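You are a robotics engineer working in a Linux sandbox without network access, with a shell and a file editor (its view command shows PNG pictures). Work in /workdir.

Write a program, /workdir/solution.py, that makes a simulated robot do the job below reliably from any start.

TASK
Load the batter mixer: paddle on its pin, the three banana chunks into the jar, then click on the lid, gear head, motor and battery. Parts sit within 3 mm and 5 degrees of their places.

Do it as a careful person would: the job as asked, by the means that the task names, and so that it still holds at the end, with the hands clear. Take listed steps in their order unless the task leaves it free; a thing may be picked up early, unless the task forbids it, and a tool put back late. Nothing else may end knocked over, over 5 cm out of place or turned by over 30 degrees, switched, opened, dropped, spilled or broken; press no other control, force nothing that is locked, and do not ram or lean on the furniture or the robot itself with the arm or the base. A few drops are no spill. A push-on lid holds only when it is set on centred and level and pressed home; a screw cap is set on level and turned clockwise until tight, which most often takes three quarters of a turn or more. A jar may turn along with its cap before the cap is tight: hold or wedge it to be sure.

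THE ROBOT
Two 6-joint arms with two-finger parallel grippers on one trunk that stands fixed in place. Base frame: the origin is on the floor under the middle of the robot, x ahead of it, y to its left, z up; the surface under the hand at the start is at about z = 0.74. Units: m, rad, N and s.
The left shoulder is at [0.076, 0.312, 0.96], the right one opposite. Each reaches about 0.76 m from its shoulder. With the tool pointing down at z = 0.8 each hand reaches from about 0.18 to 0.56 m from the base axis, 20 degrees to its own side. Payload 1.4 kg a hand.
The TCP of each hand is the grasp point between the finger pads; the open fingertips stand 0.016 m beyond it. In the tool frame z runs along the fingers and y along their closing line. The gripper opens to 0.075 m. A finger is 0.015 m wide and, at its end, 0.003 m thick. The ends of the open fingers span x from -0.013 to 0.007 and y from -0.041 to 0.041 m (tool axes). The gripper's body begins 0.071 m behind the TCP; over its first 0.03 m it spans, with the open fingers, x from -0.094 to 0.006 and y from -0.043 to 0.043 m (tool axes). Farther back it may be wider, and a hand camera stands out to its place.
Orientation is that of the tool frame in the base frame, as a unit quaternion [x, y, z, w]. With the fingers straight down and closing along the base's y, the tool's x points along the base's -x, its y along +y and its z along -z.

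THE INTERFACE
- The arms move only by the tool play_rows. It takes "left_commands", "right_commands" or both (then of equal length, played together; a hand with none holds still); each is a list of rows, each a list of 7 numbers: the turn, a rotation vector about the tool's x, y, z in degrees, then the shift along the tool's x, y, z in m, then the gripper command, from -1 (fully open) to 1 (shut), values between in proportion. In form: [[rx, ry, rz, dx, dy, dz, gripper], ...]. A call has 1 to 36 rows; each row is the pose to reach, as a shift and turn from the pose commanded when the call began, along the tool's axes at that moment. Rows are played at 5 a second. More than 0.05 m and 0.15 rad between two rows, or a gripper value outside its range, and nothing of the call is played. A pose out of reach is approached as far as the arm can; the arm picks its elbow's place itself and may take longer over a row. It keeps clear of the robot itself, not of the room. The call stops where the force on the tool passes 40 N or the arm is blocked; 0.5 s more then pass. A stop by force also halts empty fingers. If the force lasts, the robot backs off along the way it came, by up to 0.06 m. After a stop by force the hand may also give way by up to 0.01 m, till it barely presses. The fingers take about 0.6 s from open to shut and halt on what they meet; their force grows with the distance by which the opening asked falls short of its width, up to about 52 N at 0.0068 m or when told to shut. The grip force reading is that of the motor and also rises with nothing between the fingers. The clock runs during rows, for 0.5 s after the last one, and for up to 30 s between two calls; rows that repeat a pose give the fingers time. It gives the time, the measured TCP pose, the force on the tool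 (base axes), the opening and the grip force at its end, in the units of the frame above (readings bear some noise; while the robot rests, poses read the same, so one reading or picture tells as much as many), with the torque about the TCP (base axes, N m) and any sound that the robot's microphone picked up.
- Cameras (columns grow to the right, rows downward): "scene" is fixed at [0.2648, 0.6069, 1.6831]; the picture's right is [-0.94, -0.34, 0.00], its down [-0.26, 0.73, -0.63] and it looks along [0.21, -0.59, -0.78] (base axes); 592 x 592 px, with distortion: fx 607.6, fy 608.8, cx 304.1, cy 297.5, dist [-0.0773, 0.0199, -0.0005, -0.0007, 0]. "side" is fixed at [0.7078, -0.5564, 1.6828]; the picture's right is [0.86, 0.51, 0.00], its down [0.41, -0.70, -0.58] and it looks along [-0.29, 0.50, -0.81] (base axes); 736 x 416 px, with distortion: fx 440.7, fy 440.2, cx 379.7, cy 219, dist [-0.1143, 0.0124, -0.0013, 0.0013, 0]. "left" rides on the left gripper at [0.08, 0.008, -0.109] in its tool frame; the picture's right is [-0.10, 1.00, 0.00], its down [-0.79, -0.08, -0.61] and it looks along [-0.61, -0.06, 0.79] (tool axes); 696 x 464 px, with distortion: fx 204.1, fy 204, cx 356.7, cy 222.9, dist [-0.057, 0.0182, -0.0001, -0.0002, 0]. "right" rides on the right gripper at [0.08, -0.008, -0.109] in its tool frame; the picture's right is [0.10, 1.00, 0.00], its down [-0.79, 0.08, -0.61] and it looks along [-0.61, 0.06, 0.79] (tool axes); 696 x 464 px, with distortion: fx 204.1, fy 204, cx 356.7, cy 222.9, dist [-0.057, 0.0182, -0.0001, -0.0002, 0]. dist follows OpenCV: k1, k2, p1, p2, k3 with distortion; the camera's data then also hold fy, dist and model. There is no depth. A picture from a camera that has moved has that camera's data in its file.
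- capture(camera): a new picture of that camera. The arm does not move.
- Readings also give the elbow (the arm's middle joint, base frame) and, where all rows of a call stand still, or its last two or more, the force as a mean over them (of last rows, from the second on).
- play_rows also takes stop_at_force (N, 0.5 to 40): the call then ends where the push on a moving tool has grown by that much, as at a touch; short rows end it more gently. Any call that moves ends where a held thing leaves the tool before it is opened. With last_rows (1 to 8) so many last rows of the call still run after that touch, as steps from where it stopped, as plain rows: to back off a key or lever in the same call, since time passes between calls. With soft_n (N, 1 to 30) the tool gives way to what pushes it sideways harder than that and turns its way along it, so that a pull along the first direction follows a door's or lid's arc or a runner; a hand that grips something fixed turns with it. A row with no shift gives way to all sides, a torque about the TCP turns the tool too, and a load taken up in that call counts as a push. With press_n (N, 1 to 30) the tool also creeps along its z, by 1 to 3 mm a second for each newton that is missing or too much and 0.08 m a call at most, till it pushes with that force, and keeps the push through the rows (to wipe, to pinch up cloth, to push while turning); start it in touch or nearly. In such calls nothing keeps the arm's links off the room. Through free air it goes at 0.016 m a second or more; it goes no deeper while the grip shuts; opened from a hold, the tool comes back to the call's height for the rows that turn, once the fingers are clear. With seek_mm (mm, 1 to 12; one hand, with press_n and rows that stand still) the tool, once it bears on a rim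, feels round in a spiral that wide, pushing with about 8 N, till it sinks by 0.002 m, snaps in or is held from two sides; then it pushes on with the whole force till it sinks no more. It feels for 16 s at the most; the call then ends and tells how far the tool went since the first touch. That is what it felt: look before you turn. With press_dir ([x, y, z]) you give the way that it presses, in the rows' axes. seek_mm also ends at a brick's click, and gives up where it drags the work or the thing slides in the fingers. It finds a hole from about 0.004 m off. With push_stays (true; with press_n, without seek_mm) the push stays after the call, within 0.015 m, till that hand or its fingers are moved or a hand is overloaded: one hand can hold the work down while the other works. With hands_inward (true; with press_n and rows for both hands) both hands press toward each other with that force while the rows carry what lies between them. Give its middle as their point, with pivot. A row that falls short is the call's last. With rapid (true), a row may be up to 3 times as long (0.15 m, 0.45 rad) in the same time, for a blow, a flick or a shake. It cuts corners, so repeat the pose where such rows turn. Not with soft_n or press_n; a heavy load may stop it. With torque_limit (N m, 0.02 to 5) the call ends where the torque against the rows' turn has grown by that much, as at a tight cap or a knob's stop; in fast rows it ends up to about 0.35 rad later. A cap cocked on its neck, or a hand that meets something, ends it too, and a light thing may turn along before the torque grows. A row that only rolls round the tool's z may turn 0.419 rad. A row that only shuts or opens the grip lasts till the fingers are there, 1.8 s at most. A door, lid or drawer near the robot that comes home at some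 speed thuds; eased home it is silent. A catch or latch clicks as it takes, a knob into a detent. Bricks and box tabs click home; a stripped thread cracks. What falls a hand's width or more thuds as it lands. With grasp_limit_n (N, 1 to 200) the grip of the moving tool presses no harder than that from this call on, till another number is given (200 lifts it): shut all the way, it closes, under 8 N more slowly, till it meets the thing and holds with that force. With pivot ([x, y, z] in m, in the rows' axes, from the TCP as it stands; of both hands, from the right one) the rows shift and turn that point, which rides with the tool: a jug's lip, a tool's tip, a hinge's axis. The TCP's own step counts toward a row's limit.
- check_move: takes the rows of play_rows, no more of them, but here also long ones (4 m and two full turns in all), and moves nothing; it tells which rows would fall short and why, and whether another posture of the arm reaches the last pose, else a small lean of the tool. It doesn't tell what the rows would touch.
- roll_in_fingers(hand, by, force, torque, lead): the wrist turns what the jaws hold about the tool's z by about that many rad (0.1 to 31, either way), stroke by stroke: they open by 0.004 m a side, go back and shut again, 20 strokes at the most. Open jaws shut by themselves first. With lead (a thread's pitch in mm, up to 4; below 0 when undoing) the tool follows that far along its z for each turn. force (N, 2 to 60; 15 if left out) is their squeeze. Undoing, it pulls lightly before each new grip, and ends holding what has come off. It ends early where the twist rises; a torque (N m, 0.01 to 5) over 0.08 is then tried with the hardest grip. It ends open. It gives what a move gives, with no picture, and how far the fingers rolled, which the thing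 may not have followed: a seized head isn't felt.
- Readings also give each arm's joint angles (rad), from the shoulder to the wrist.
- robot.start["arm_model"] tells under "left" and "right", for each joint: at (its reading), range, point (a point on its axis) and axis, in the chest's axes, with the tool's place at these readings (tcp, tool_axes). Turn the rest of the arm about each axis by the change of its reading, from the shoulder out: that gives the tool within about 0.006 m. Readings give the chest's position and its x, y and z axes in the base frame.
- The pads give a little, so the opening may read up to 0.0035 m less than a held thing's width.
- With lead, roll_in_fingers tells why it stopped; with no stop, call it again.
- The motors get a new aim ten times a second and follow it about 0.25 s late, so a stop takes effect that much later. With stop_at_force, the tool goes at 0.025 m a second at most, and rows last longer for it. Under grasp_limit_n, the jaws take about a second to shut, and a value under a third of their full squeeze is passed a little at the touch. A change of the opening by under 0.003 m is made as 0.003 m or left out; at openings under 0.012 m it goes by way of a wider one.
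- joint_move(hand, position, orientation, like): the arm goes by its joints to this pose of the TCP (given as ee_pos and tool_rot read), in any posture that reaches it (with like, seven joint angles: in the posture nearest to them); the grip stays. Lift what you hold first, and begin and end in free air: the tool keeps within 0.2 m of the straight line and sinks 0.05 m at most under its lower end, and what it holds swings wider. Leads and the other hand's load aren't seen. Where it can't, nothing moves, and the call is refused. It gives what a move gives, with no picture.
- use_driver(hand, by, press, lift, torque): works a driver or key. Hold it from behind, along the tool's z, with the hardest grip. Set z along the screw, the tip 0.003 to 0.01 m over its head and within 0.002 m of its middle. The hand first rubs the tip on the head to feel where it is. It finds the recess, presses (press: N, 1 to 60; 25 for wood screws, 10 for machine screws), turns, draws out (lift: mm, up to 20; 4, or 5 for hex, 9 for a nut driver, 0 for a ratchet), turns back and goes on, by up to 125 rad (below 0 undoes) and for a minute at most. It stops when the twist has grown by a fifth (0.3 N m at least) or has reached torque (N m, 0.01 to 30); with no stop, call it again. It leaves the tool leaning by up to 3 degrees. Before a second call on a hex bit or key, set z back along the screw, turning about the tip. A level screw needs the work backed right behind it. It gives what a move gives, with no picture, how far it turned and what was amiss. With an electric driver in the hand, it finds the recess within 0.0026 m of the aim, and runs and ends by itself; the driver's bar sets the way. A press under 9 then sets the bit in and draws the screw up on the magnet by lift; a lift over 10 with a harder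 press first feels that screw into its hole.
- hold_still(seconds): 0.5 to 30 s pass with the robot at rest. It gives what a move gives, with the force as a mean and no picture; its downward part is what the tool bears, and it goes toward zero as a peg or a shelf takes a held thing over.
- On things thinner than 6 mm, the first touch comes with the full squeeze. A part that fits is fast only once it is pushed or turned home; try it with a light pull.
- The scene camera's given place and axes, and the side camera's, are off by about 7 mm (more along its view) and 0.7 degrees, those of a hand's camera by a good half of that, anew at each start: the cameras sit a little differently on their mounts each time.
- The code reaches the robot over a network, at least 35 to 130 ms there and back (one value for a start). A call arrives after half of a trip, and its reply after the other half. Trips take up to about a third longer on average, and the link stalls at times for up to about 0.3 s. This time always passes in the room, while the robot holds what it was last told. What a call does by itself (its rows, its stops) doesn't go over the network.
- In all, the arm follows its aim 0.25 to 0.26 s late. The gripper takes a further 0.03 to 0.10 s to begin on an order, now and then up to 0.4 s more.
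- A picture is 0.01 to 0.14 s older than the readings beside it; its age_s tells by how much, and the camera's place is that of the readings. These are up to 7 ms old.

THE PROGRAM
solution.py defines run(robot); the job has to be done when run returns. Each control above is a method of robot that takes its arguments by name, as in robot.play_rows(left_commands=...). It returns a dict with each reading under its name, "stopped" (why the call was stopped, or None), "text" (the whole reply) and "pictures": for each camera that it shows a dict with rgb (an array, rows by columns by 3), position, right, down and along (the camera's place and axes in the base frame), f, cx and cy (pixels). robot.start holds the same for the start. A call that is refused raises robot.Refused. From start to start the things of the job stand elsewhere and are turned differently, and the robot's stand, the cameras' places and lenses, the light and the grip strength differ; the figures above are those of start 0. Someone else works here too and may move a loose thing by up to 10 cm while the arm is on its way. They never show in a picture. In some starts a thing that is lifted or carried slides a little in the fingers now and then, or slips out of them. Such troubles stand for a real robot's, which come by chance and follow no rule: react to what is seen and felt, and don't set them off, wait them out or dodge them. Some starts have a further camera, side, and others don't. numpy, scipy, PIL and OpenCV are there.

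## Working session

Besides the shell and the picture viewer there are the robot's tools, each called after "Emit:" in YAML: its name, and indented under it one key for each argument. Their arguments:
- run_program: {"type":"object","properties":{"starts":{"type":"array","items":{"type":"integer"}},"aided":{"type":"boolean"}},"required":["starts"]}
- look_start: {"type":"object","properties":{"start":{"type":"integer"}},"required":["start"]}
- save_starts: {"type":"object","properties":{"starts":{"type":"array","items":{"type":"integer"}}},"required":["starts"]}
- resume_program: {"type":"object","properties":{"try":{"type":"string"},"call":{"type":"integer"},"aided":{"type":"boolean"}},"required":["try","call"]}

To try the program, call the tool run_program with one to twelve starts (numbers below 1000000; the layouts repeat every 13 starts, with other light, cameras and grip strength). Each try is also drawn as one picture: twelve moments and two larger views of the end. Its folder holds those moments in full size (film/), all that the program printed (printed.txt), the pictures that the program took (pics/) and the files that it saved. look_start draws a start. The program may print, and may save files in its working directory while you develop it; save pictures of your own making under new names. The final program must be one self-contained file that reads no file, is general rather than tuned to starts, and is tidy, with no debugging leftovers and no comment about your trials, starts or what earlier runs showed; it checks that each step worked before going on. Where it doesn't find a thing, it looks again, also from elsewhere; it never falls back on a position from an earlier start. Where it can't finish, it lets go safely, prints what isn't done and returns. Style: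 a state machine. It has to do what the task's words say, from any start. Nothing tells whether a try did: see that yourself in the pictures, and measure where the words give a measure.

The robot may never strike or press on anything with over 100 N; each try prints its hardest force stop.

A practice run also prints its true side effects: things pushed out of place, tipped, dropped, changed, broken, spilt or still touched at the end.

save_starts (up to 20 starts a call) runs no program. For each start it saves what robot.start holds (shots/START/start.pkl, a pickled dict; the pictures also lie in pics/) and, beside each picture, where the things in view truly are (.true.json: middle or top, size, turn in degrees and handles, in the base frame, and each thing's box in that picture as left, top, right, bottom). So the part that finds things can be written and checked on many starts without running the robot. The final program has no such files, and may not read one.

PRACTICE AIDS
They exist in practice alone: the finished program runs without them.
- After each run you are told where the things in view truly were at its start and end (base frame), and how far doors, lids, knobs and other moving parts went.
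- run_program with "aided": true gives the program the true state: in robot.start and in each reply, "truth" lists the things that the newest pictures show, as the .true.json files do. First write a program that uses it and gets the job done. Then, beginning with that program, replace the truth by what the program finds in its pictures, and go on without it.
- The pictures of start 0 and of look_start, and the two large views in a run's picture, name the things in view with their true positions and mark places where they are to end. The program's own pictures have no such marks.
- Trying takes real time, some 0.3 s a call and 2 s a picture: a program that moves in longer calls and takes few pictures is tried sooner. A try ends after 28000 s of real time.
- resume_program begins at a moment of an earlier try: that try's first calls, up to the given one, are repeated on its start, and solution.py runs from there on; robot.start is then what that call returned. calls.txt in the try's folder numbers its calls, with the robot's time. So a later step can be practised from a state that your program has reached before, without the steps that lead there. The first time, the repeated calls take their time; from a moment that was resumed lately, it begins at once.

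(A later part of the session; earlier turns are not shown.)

```bash
cd /workdir; wc -l src/*.py dev/*.py; cat src/p1_math.py src/p2_shapes.py
```

```text
  1961 src/all.py
   146 src/p1_math.py
   296 src/p2_shapes.py
   493 src/p3_vision.py
   220 src/p4_motion.py
   316 src/p5_plan.py
   510 src/p6_task.py
     9 dev/a1.py
    11 dev/a2.py
     6 dev/a3.py
    13 dev/a4.py
    10 dev/a5.py
    51 dev/ba.py
    70 dev/base.py
    19 dev/c1.py
    31 dev/c2.py
    12 dev/c3.py
    17 dev/c4.py
   126 dev/cal.py
    12 dev/cr.py
    31 dev/d1.py
    22 dev/d2.py
    14 dev/d3.py
   112 dev/debug.py
    18 dev/e1.py
    37 dev/e2.py
    16 dev/e3.py
    29 dev/e4.py
    68 dev/e5.py
    13 dev/e6.py
    24 dev/g1.py
    37 dev/k1.py
    48 dev/k2.py
     6 dev/lay.py
    17 dev/lays.py
    33 dev/lib.py
    12 dev/m1.py
    16 dev/plot.py
    47 dev/replay.py
    20 dev/rp.py
    24 dev/show.py
     8 dev/t1.py
    42 dev/t2.py
    10 dev/t3.py
    42 dev/t4.py
    18 dev/t5.py
    37 dev/t6.py
    53 dev/t7.py
    17 dev/t8.py
     6 dev/t9.py
    12 dev/x1.py
    12 dev/x2.py
    23 dev/x3.py
    13 dev/x4.py
    36 dev/xp.py
  5302 total
import itertools
import re
from collections import namedtuple

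import cv2
import numpy as np
from scipy.spatial import ConvexHull
from scipy.spatial.transform import Rotation

MM = 0.001
DEG = np.pi / 180
UP = np.array([0.0, 0.0, 1.0])


# ---------------------------------------------------------------- geometry

def unit(v):
    v = np.asarray(v, float)
    return v / np.maximum(np.linalg.norm(v, axis=-1, keepdims=True), 1e-12)


def turn(vector):
    return cv2.Rodrigues(np.asarray(vector, float))[0]


def turn_vector(R):
    return Rotation.from_matrix(R).as_rotvec()


def turn_between(a, b):
    normal = np.cross(a, b)
    return turn(unit(normal) * np.arctan2(np.linalg.norm(normal), a @ b))


def angle_between(a, b):
    return np.arctan2(np.linalg.norm(np.cross(a, b)), a @ b)


def rx(a):
    c, s = np.cos(a), np.sin(a)
    return np.array([[1, 0, 0], [0, c, -s], [0, s, c]])


def ry(a):
    c, s = np.cos(a), np.sin(a)
    return np.array([[c, 0, s], [0, 1, 0], [-s, 0, c]])


def rz(a):
    c, s = np.cos(a), np.sin(a)
    return np.array([[c, -s, 0], [s, c, 0], [0, 0, 1]])


def pose(R=None, p=(0, 0, 0)):
    T = np.eye(4)
    T[:3, 3] = p
    if R is not None:
        T[:3, :3] = R
    return T


def inverse(T):
    return pose(T[:3, :3].T, -T[:3, :3].T @ T[:3, 3])


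def apply(T, points):
    return np.asarray(points) @ T[:3, :3].T + T[:3, 3]


def shifted(T, by):
    moved = np.array(T)
    moved[..., :3, 3] += by
    return moved


def lifted(T, height):
    return shifted(T, UP * height)


def leaning(heading, tilt):
    """Tool axes with the fingers down, then pitched forward along the heading."""
    return rz(heading) @ ry(np.pi - tilt)


# ---------------------------------------------------------------- kinematics

SIDES = {"left": -1.0, "right": 1.0}
JOINT_LOW = np.array([-2.583, -1.536, 0.24, -1.536, 0.035, -2.059])
JOINT_HIGH = np.array([3.019, 2.059, 3.054, 1.536, 3.107, 2.059])
UPPER_ARM, FOREARM, WRIST = 0.264, np.array([0.245, 0.0, 0.06]), 0.074
TCP_FROM_WRIST = np.array([0.044, 0.0, 0.1663])
TOOL_AXES = ry(np.pi / 2)


def shoulder(side):
    return np.array([0.06, -0.3 * SIDES[side], 0.96])


def bearing(side, point):
    offset = point - shoulder(side)
    return np.arctan2(offset[1], offset[0])


def chain(side, q):
    """The tool's pose, a point on each joint's axis, and those axes."""
    s = SIDES[side]
    base = rz(s * q[0])
    points = [shoulder(side), shoulder(side) + base[:, 0] * 0.02]
    points.append(points[-1] + base @ ry(q[1])[:, 2] * UPPER_ARM)
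    points.append(points[-1] + base @ ry(q[1] + q[2] - np.pi / 2) @ FOREARM)
    pitched = base @ ry(q[1] + q[2] + q[3] - np.pi / 2)
    points += [points[-1] + pitched[:, 0] * WRIST] * 2
    R = pitched @ rz(-s * (q[4] - np.pi / 2)) @ rx(s * q[5]) @ TOOL_AXES
    axes = [s * UP, base[:, 1], base[:, 1], base[:, 1], -s * pitched[:, 2], s * R[:, 2]]
    return pose(R, points[-1] + R @ TCP_FROM_WRIST), np.array(points), np.array(axes)


def forward(side, q):
    return chain(side, q)[0]


def jacobian(side, q, point):
    """Speed of a point that rides with the tool, and the tool's spin, for each joint."""
    _, points, axes = chain(side, q)
    return np.vstack([np.cross(axes, point - points).T, axes.T])


def solve_joints(side, T):
    """The joint angles for one or many tool poses; NaN where the arm is too short."""
    s, R = SIDES[side], T[..., :3, :3]
    x, y, z = np.moveaxis(T[..., :3, 3] - R @ TCP_FROM_WRIST - shoulder(side), -1, 0)
    swing = np.arctan2(y, x)
    ahead = np.cos(swing)[..., None] * R[..., 0, :] + np.sin(swing)[..., None] * R[..., 1, :]
    aside = np.cos(swing)[..., None] * R[..., 1, :] - np.sin(swing)[..., None] * R[..., 0, :]
    yaw, pitch = np.arcsin(np.clip(aside[..., 2], -1, 1)), np.arctan2(-R[..., 2, 2], ahead[..., 2])
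    out, up = np.hypot(x, y) - 0.02 - WRIST * np.cos(pitch), z + WRIST * np.sin(pitch)
    forearm = np.linalg.norm(FOREARM)
    cosine = (out ** 2 + up ** 2 - UPPER_ARM ** 2 - forearm ** 2) / (2 * UPPER_ARM * forearm)
    bend = np.arccos(np.where(abs(cosine) <= 1, cosine, np.nan))
    lift = np.arctan2(out, up) - np.arctan2(forearm * np.sin(bend), UPPER_ARM + forearm * cosine)
    elbow = bend + np.arctan2(FOREARM[2], FOREARM[0])
    nod = (pitch - lift - elbow + 1.5 * np.pi) % (2 * np.pi) - np.pi
    level = ahead[..., 1] * np.cos(pitch) - R[..., 2, 1] * np.sin(pitch)
    roll = np.arctan2(ahead[..., 1] * np.sin(pitch) + R[..., 2, 1] * np.cos(pitch),
                      aside[..., 1] * np.cos(yaw) - level * np.sin(yaw))
    return np.stack([s * swing, lift, elbow, nod, np.pi / 2 - s * yaw, s * roll], axis=-1)


# ---------------------------------------------------------------- shapes

ANY, TEAL, ORANGE, DARK, WHITE, BANANA, BLUE = range(7)


class Outline:
    """Points on a shape's edges, their direction, the way into the shape, and the paint on that side."""

    def __init__(self, points, tangents, inwards, paints):
        self.points, self.tangents, self.inwards, self.paints = points, tangents, inwards, paints


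class Turned:
    """A body of revolution, from rows of (radius mm, height mm, paint of the next face, marks).

    The rows run from the middle of the underside outward, up and back in.
    Marks: "+" the crease shows, "o" the circle always shows (glass), "-" the circle is of no use,
    "x" the next face's flanks are of no use.
    """

    CELL, BORDER = 0.25 * MM, 240

    def __init__(self, rows, opaque=None, bulk=None):
        self.profile = np.array([row[:2] for row in rows], float) * MM
        self.paints = [row[2] for row in rows]
        self.marks = [row[3] if len(row) > 3 else "" for row in rows]
        self.runs = unit(np.diff(self.profile, axis=0))
        self.normals = self.runs[:, ::-1] * [1, -1]
        self.radius, self.height = self.profile.max(axis=0)
        self.core = cv2.erode(self.section(opaque or rows), np.ones((7, 7), np.uint8))
        solid = self.section(bulk or rows)
        self.field = self.CELL * (cv2.distanceTransform(1 - solid, cv2.DIST_L2, 5)
                                  - cv2.distanceTransform(solid, cv2.DIST_L2, 5))
        self.skin = self.dots(np.array([row[:2] for row in bulk or rows]) * MM)

    def section(self, rows):
        corners = np.array([row[:2] for row in rows], float) * MM / self.CELL
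        corners = np.vstack([corners, corners[::-1] * [-1, 1]]) + [0, self.BORDER]
        size = np.ceil(corners.max(axis=0)).astype(int) + self.BORDER
        return cv2.fillPoly(np.zeros(size[::-1], np.uint8), [np.round(corners).astype(np.int32)], 1)

    def look_up(self, table, points):
        row = np.clip(points[..., 2] / self.CELL + self.BORDER + 0.5, 0, len(table) - 1)
        column = np.minimum(np.hypot(points[..., 0], points[..., 1]) / self.CELL + 0.5, table.shape[1] - 1)
        return table[row.astype(int), column.astype(int)]

    def distance(self, points):
        return self.look_up(self.field, points)

    @staticmethod
    def dots(profile):
        """Points all over a profile's surface."""
        rings = np.vstack([np.linspace(a, b, 1 + int(np.linalg.norm(b - a) / 0.012), endpoint=False)
                           for a, b in zip(profile[:-1], profile[1:])] + [profile[-1:]])
        return np.array([(r * np.cos(angle), r * np.sin(angle), z) for r, z in rings
                         for angle in np.linspace(0, 2 * np.pi, int(min(4 + r / MM * 0.7, 24)), endpoint=False)])

    def hides(self, points, eye):
        hidden = np.zeros(len(points), bool)
        low = self.profile[:, 1].min()
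        span = np.hypot(self.radius, (self.height - low) / 2)
        length = np.linalg.norm(eye - points, axis=1)
        rays = (eye - points) / length[:, None]
        middle = UP * (self.height + low) / 2 - points
        nearest = np.clip((middle * rays).sum(axis=1), 0, length)
        close = np.linalg.norm(middle - rays * nearest[:, None], axis=1) < span
        steps = np.clip(nearest[close, None] + np.linspace(-span, span, 60), 0, length[close, None])
        hidden[close] = self.look_up(self.core, points[close, None] + steps[..., None] * rays[close, None]).any(axis=1)
        return hidden

    def outline(self, eye, spacing):
        away, toward = max(np.hypot(eye[0], eye[1]), 1e-6), np.arctan2(eye[1], eye[0])
        pieces = []

        def add(place, angles, tangent, inward, paint):
            table = np.empty((len(angles), 10))
            table[:, :2], table[:, 2], table[:, 3:6], table[:, 6:9], table[:, 9] = place, angles, tangent, inward, paint
            pieces.append(table)

        for i in range(1, len(self.runs)):
            (r, z), marks = self.profile[i], self.marks[i]
            (before, after), paints = self.runs[i - 1:i + 1], self.paints[i - 1:i + 1]
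            if "-" not in marks:
                count = max(10, int(2 * np.pi * r / spacing))
                angles = (np.arange(count) + 0.5) * 2 * np.pi / count
                first, second = [n[0] * (away * np.cos(angles) - r) + n[1] * (eye[2] - z) > 0
                                 for n in self.normals[i - 1:i + 1]]
                convex = before[0] * after[1] - before[1] * after[0] > 0.01
                shown = ((first != second) & convex) | (first & second & ("+" in marks or paints[0] != paints[1]))
                shown |= "o" in marks
                later = second & (~first | ((paints[1] or 99) < (paints[0] or 99)))
                add((r, z), angles[shown & later], (0, 1, 0), (after[0], 0, after[1]), paints[1])
                add((r, z), angles[shown & ~later], (0, 1, 0), (-before[0], 0, -before[1]), paints[0])
            n = self.normals[i]
            if n[0] > 0.3 and "x" not in marks:
                count = int(np.linalg.norm(self.profile[i + 1] - self.profile[i]) / spacing + 0.5)
                places = self.profile[i] + np.outer((np.arange(count) + 0.5) / max(count, 1),
                                                    self.profile[i + 1] - self.profile[i])
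                cosine = (places[:, 0] - n[1] / n[0] * (eye[2] - places[:, 1])) / away
                places, cosine = places[abs(cosine) < 0.98], cosine[abs(cosine) < 0.98]
                for sign in (1, -1):
                    add(places, sign * np.arccos(cosine), (after[0], 0, after[1]), (-n[0], 0, -n[1]), paints[1])
        table = np.vstack(pieces)
        c, s = np.cos(table[:, 2] + toward), np.sin(table[:, 2] + toward)

        def swung(v):
            return np.column_stack([v[:, 0] * c - v[:, 1] * s, v[:, 0] * s + v[:, 1] * c, v[:, 2]])

        points = np.column_stack([table[:, 0] * c, table[:, 0] * s, table[:, 1]])
        return Outline(points, swung(table[:, 3:6]), swung(table[:, 6:9]), table[:, 9].astype(int))


class Joined:
    """Two shapes as one, the second at a place in the frame of the first."""

    def __init__(self, first, second, place):
        self.first, self.second, self.place, self.back = first, second, place, inverse(place)
        self.skin = np.vstack([first.skin, apply(place, second.skin)])
        self.radius, self.height = first.radius, self.skin[:, 2].max()

    def distance(self, points):
        return np.minimum(self.first.distance(points), self.second.distance(apply(self.back, points)))

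    def hides(self, points, eye):
        return self.first.hides(points, eye) | self.second.hides(apply(self.back, points), apply(self.back, eye))

    def outline(self, eye, spacing):
        a, b, R = self.first.outline(eye, spacing), self.second.outline(apply(self.back, eye), spacing), self.place[:3, :3]
        return Outline(np.vstack([a.points, apply(self.place, b.points)]), np.vstack([a.tangents, b.tangents @ R.T]),
                       np.vstack([a.inwards, b.inwards @ R.T]), np.concatenate([a.paints, b.paints]))


class Wire:
    """A shape known by straight runs of edge: (corner points, way into the shape), all of one paint."""

    def __init__(self, lines, paint):
        self.lines, self.paint = lines, paint

    def hides(self, points, eye):
        return np.zeros(len(points), bool)

    def outline(self, eye, spacing):
        rows = []
        for corners, inward in self.lines:
            for a, b in zip(corners[:-1], corners[1:]):
                count = max(1, int(np.linalg.norm(b - a) / spacing))
                points = a + np.outer((np.arange(count) + 0.5) / count, b - a)
                rows.append(np.hstack([points, np.tile([*unit(b - a), *inward], (count, 1))]))
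        rows = np.vstack(rows)
        return Outline(rows[:, :3], rows[:, 3:6], rows[:, 6:], np.full(len(rows), self.paint))


class Block:
    """A convex solid, from its corners in mm."""

    def __init__(self, corners, grain=10):
        corners = np.array(corners, float) * MM
        hull = ConvexHull(corners)
        self.planes = np.unique(hull.equations.round(7), axis=0)
        sides = {tuple(sorted(pair)) for face in hull.simplices for pair in itertools.combinations(face, 2)}
        points = np.vstack([np.linspace(corners[a], corners[b], 2 + int(np.linalg.norm(corners[a] - corners[b]) / MM / grain))
                            for a, b in sorted(sides)])
        spread = np.unique(np.round(points / (grain * MM)), axis=0, return_index=True)[1]
        self.corners, self.middle = corners[hull.vertices], corners.mean(axis=0)
        self.points, self.span = np.vstack([self.corners, points[spread]]), np.linalg.norm(corners - self.middle, axis=1).max()

    def distance(self, points):
        return (points @ self.planes[:, :3].T + self.planes[:, 3]).max(axis=-1)

    def hides(self, points, eye, margin=1.5 * MM):
        start = points @ self.planes[:, :3].T + self.planes[:, 3] - margin
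        rate = (eye - points) @ self.planes[:, :3].T
        crossing = -start / np.where(abs(rate) < 1e-9, 1e-9, rate)
        enter = np.where(rate <= -1e-9, crossing, 0).max(axis=1)
        leave = np.where(rate > -1e-9, crossing, 1).min(axis=1)
        return np.maximum(enter, 0) < np.minimum(leave, 1)


def box(xs, ys, zs):
    return list(itertools.product(xs, ys, zs))


OPENING = 0.075
FINGER_BACK = np.array([(-6.3, 0.45, 14.3), (-9.7, 0.35, 10), (-15, 0.4, 4.1), (-20, 0.6, -1.9), (-25, 0.9, -7.5),
                        (-30.3, 1.3, -13.2), (-35.7, 1.75, -18.5), (-40, 1.85, -25)]) * MM
FINGER_FRONT = np.array([(7, 2.4, 15), (7, 4.75, 5.5), (7, 5.9, -0.3), (7, 7.2, -8.3), (7, 8.05, -12.2),
                         (7, 10.15, -17.3), (7, 14, -26.6), (7, 17.45, -35), (7, 20.55, -42.1), (7, 23.25, -49)]) * MM
FINGER_KNUCKLE = [(7, 0, -12), (7, 8, -12), (-29, 0, -12), (-29, 6, -12)]
FINGER = [box((-6, 7), (0, 2.4), (16,)) + FINGER_KNUCKLE,
          FINGER_KNUCKLE + box((7,), (0, 25), (-52, -70)) + box((-90,), (0, 10), (-56, -70))]
FINGERS = {sign: [Block(np.array(corners) * [1, sign, 1], grain) for corners, grain in zip(FINGER, (6, 14))]
           for sign in (1, -1)}
PALM = Block(box((-94, 6), (-45, 45), (-62, -101)), 20)
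CUFF = Block(box((-82, -6), (-36, 36), (-101, -200)), 30)


def camera_mount(side):
    s = -SIDES[side]
    u, _, v = np.linalg.svd(np.array([[-0.0975 * s, 0.9952, 0], [-0.7865, -0.0771 * s, -0.6128],
                                      [-0.61, -0.0598 * s, 0.7902]]).T)
    return pose(u @ v, [0.08, 0.008 * s, -0.109])


CAMERA_CASE = {side: Block(np.vstack([apply(camera_mount(side), np.array(box((-15, 15), (-15, 15), (-26, 2))) * MM) / MM,
                                      box((0,), (-10, 10), (-125, -150))]), 20) for side in SIDES}


def gripper_blocks(width):
    """The gripper's solids at an opening, each with its place in the tool's frame."""
    fingers = [(block, pose(p=(0, sign * width / 2, 0))) for sign in FINGERS for block in FINGERS[sign]]
    return fingers + [(PALM, pose()), (CUFF, pose())]


UPPER_LINK = Block(box((-42, 42), (-42, 42), (-30, 300)), 60)
FORE_LINK = Block(box((-42, 42), (-38, 38), (-40, 280)), 60)
WRIST_LINK = Block(box((-40, 40), (-38, 38), (-30, 110)), 40)


def arm_blocks(side, q, width):
    """All of an arm's solids, each with its pose."""
    T, points, axes = chain(side, q)
    blocks = [(block, T @ place) for block, place in gripper_blocks(width)] + [(CAMERA_CASE[side], T)]
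    for block, a, b in zip((WRIST_LINK, FORE_LINK, UPPER_LINK), points[3:0:-1], points[4:1:-1]):
        blocks.append((block, pose(np.column_stack([np.cross(axes[1], unit(b - a)), axes[1], unit(b - a)]), a)))
    return blocks


def finger_edges(width):
    """The edges of the fingers that the hand's own camera sees against the room."""
    lines = []
    for sign in (1, -1):
        for corners, inward in ((FINGER_BACK, 1), (FINGER_FRONT, -1)):
            lines.append(((corners + [0, width / 2, 0]) * [1, sign, 1], (0, inward * sign, 0)))
        tip = np.array([(7, 0.4, 15.6), (7, 2.2, 15.6)]) * MM
        lines.append(((tip + [0, width / 2, 0]) * [1, sign, 1], (0, 0, -1)))
    return Wire(lines, ANY)


class Kind:
    """A sort of thing: its shape, the patch of paint that gives it away, and how it is held and fitted.

    patch: (paint, height, inner radius, outer radius); grip: (radius, heights for the pads, the best first);
    seat: the height of its foot over the jar's foot when home; travel: how far it slides in to get there.
    Lengths are in mm, the weight is in N; enough: the share of its edges that has to show for it to count as seen.
    """

    def __init__(self, name, shape, patch, grip=(0,), seat=0, travel=0, weight=0, enough=0.5):
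        self.name, self.shape, self.weight, self.enough = name, shape, weight, enough
        self.paint, self.patch = patch[0], np.array(patch[1:]) * MM
        self.grip_radius, self.grip_heights = grip[0] * MM, np.array(grip[1:]) * MM
        self.opening = min(2 * self.grip_radius + 20 * MM, OPENING)
        self.seat, self.travel = seat * MM, travel * MM


JAR = Kind("jar", Turned(
    [(0, 0, ANY), (58.1, 0, DARK), (58.1, 4.2, DARK), (50.1, 7, ANY, "-"), (53.5, 101, ANY, "o"), (51, 101, ANY, "-"),
     (47.6, 24.7, ANY, "o"), (8, 24.7, ANY, "-"), (8, 26.4, ANY, "-"), (2.8, 26.4, ANY, "-"), (2.8, 65.5, ANY, "-"), (0, 66, ANY)],
    opaque=[(0, 0), (58, 0), (58, 4.2), (47.6, 7), (47.6, 24.7), (0, 24.7)],
    bulk=[(0, 0), (58, 0), (58, 5), (51, 7), (54, 101), (50.5, 101), (47.5, 25), (0, 25)]),
    (DARK, 4, 48, 60), enough=0.38)
SAUCER = Kind("saucer", Turned(
    [(0, 0, ANY), (50, 0, BLUE, "-x"), (75, 11, BLUE, "-x"), (75, 11.8, BLUE, "o"), (50, 5, BLUE, "-"), (0, 5, BLUE)],
    opaque=[(0, 0), (50, 0), (50, 4), (0, 4)]), (BLUE, 9, 40, 72), enough=0.4)
PADDLE = Kind("paddle", Joined(
    Turned([(0, 0, ANY), (8, 0, WHITE), (8, 69.5, WHITE), (5, 69.5, ANY, "-"), (5, 88, ANY, "-"), (3, 91.5, ANY),
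            (0, 91.5, ANY)]),
    Turned([(0, -40, WHITE), (2.5, -39.2, WHITE), (3.85, -36.5, WHITE, "-"), (3.85, 36.5, WHITE, "-"), (2.5, 39.2, WHITE),
            (0, 40, WHITE)]), pose(ry(np.pi / 2), UP * 4.1 * MM)),
    (WHITE, 38, 0, 9), (8, 60, 64), seat=26.4, travel=39, weight=0.15)
CHUNK = Kind("banana chunk", Turned(
    [(0, 0, BANANA), (14.4, 0, BANANA), (14.4, 26.4, BANANA, "+"), (0, 26.4, BANANA)]), (BANANA, 16, 0, 13),
    (14, 23, 14), weight=0.15)
LID = Kind("lid", Turned(
    [(0, 0, ANY), (49, 0, TEAL, "-x"), (49, 6.7, TEAL, "-"), (56.8, 6.7, TEAL), (56.8, 11, TEAL), (48, 10.3, ANY),
     (20, 10.1, TEAL), (20, 33.2, TEAL), (6.1, 33.2, ANY, "o"), (6.1, 20, ANY, "-"), (0, 20, ANY)]),
    (TEAL, 10, 46, 58), (20, 30), seat=93, travel=17, weight=0.4)
GEAR = Kind("gear head", Turned(
    [(0, 14.2, ANY), (20.5, 14.2, ANY, "-"), (20.5, 0, DARK, "-"), (25.8, 0, DARK), (25.8, 25.2, DARK), (23.5, 31.5, DARK),
     (11.9, 31.5, ANY), (11.9, 40, ANY), (9.8, 43.5, ANY), (0, 43.5, ANY)]),
    (DARK, 18, 0, 23), (25.8, 21, 24), seat=112, travel=14.2, weight=0.6)
MOTOR = Kind("motor", Turned(
    [(0, 12, ANY), (12.5, 12, ANY, "-"), (12.5, 0, WHITE, "+"), (23.4, 0, WHITE), (23.4, 23.4, TEAL), (23.4, 55.5, WHITE),
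     (23.4, 76.8, WHITE), (21.3, 77.9, WHITE), (14.8, 77.9, DARK), (14.8, 85.8, DARK), (12.1, 87.5, DARK), (0, 87.5, DARK)]),
    (TEAL, 39.5, 0, 16), (23.4, 45, 55, 33, 22, 13), seat=143.6, travel=12, weight=1.5, enough=0.45)
BATTERY = Kind("battery", Turned(
    [(0, 10, ANY), (16, 10, ANY, "-"), (16, 0, ORANGE, "+"), (23.45, 0, ORANGE), (23.45, 31.3, ORANGE), (22.2, 34, ORANGE),
     (19.65, 36, ORANGE), (8.1, 36, ANY), (0, 36, ANY)]),
    (ORANGE, 20, 0, 20), (23.45, 21, 26), seat=221.6, travel=9.6, weight=0.8)

PEG = Kind("peg", Turned([(0, 0, ANY), (3, 0, ANY), (3, 30, ANY), (0, 30, ANY)]), (ANY, 0, 0, 0))

TABLE_TOP, BOARD_TOP = 0.740, 0.754
BOARD_SIZE = np.array([0.12, 0.43])
BOARD = Block(box((-120, 120), (-430, 430), (-14, 0)), 200)
```

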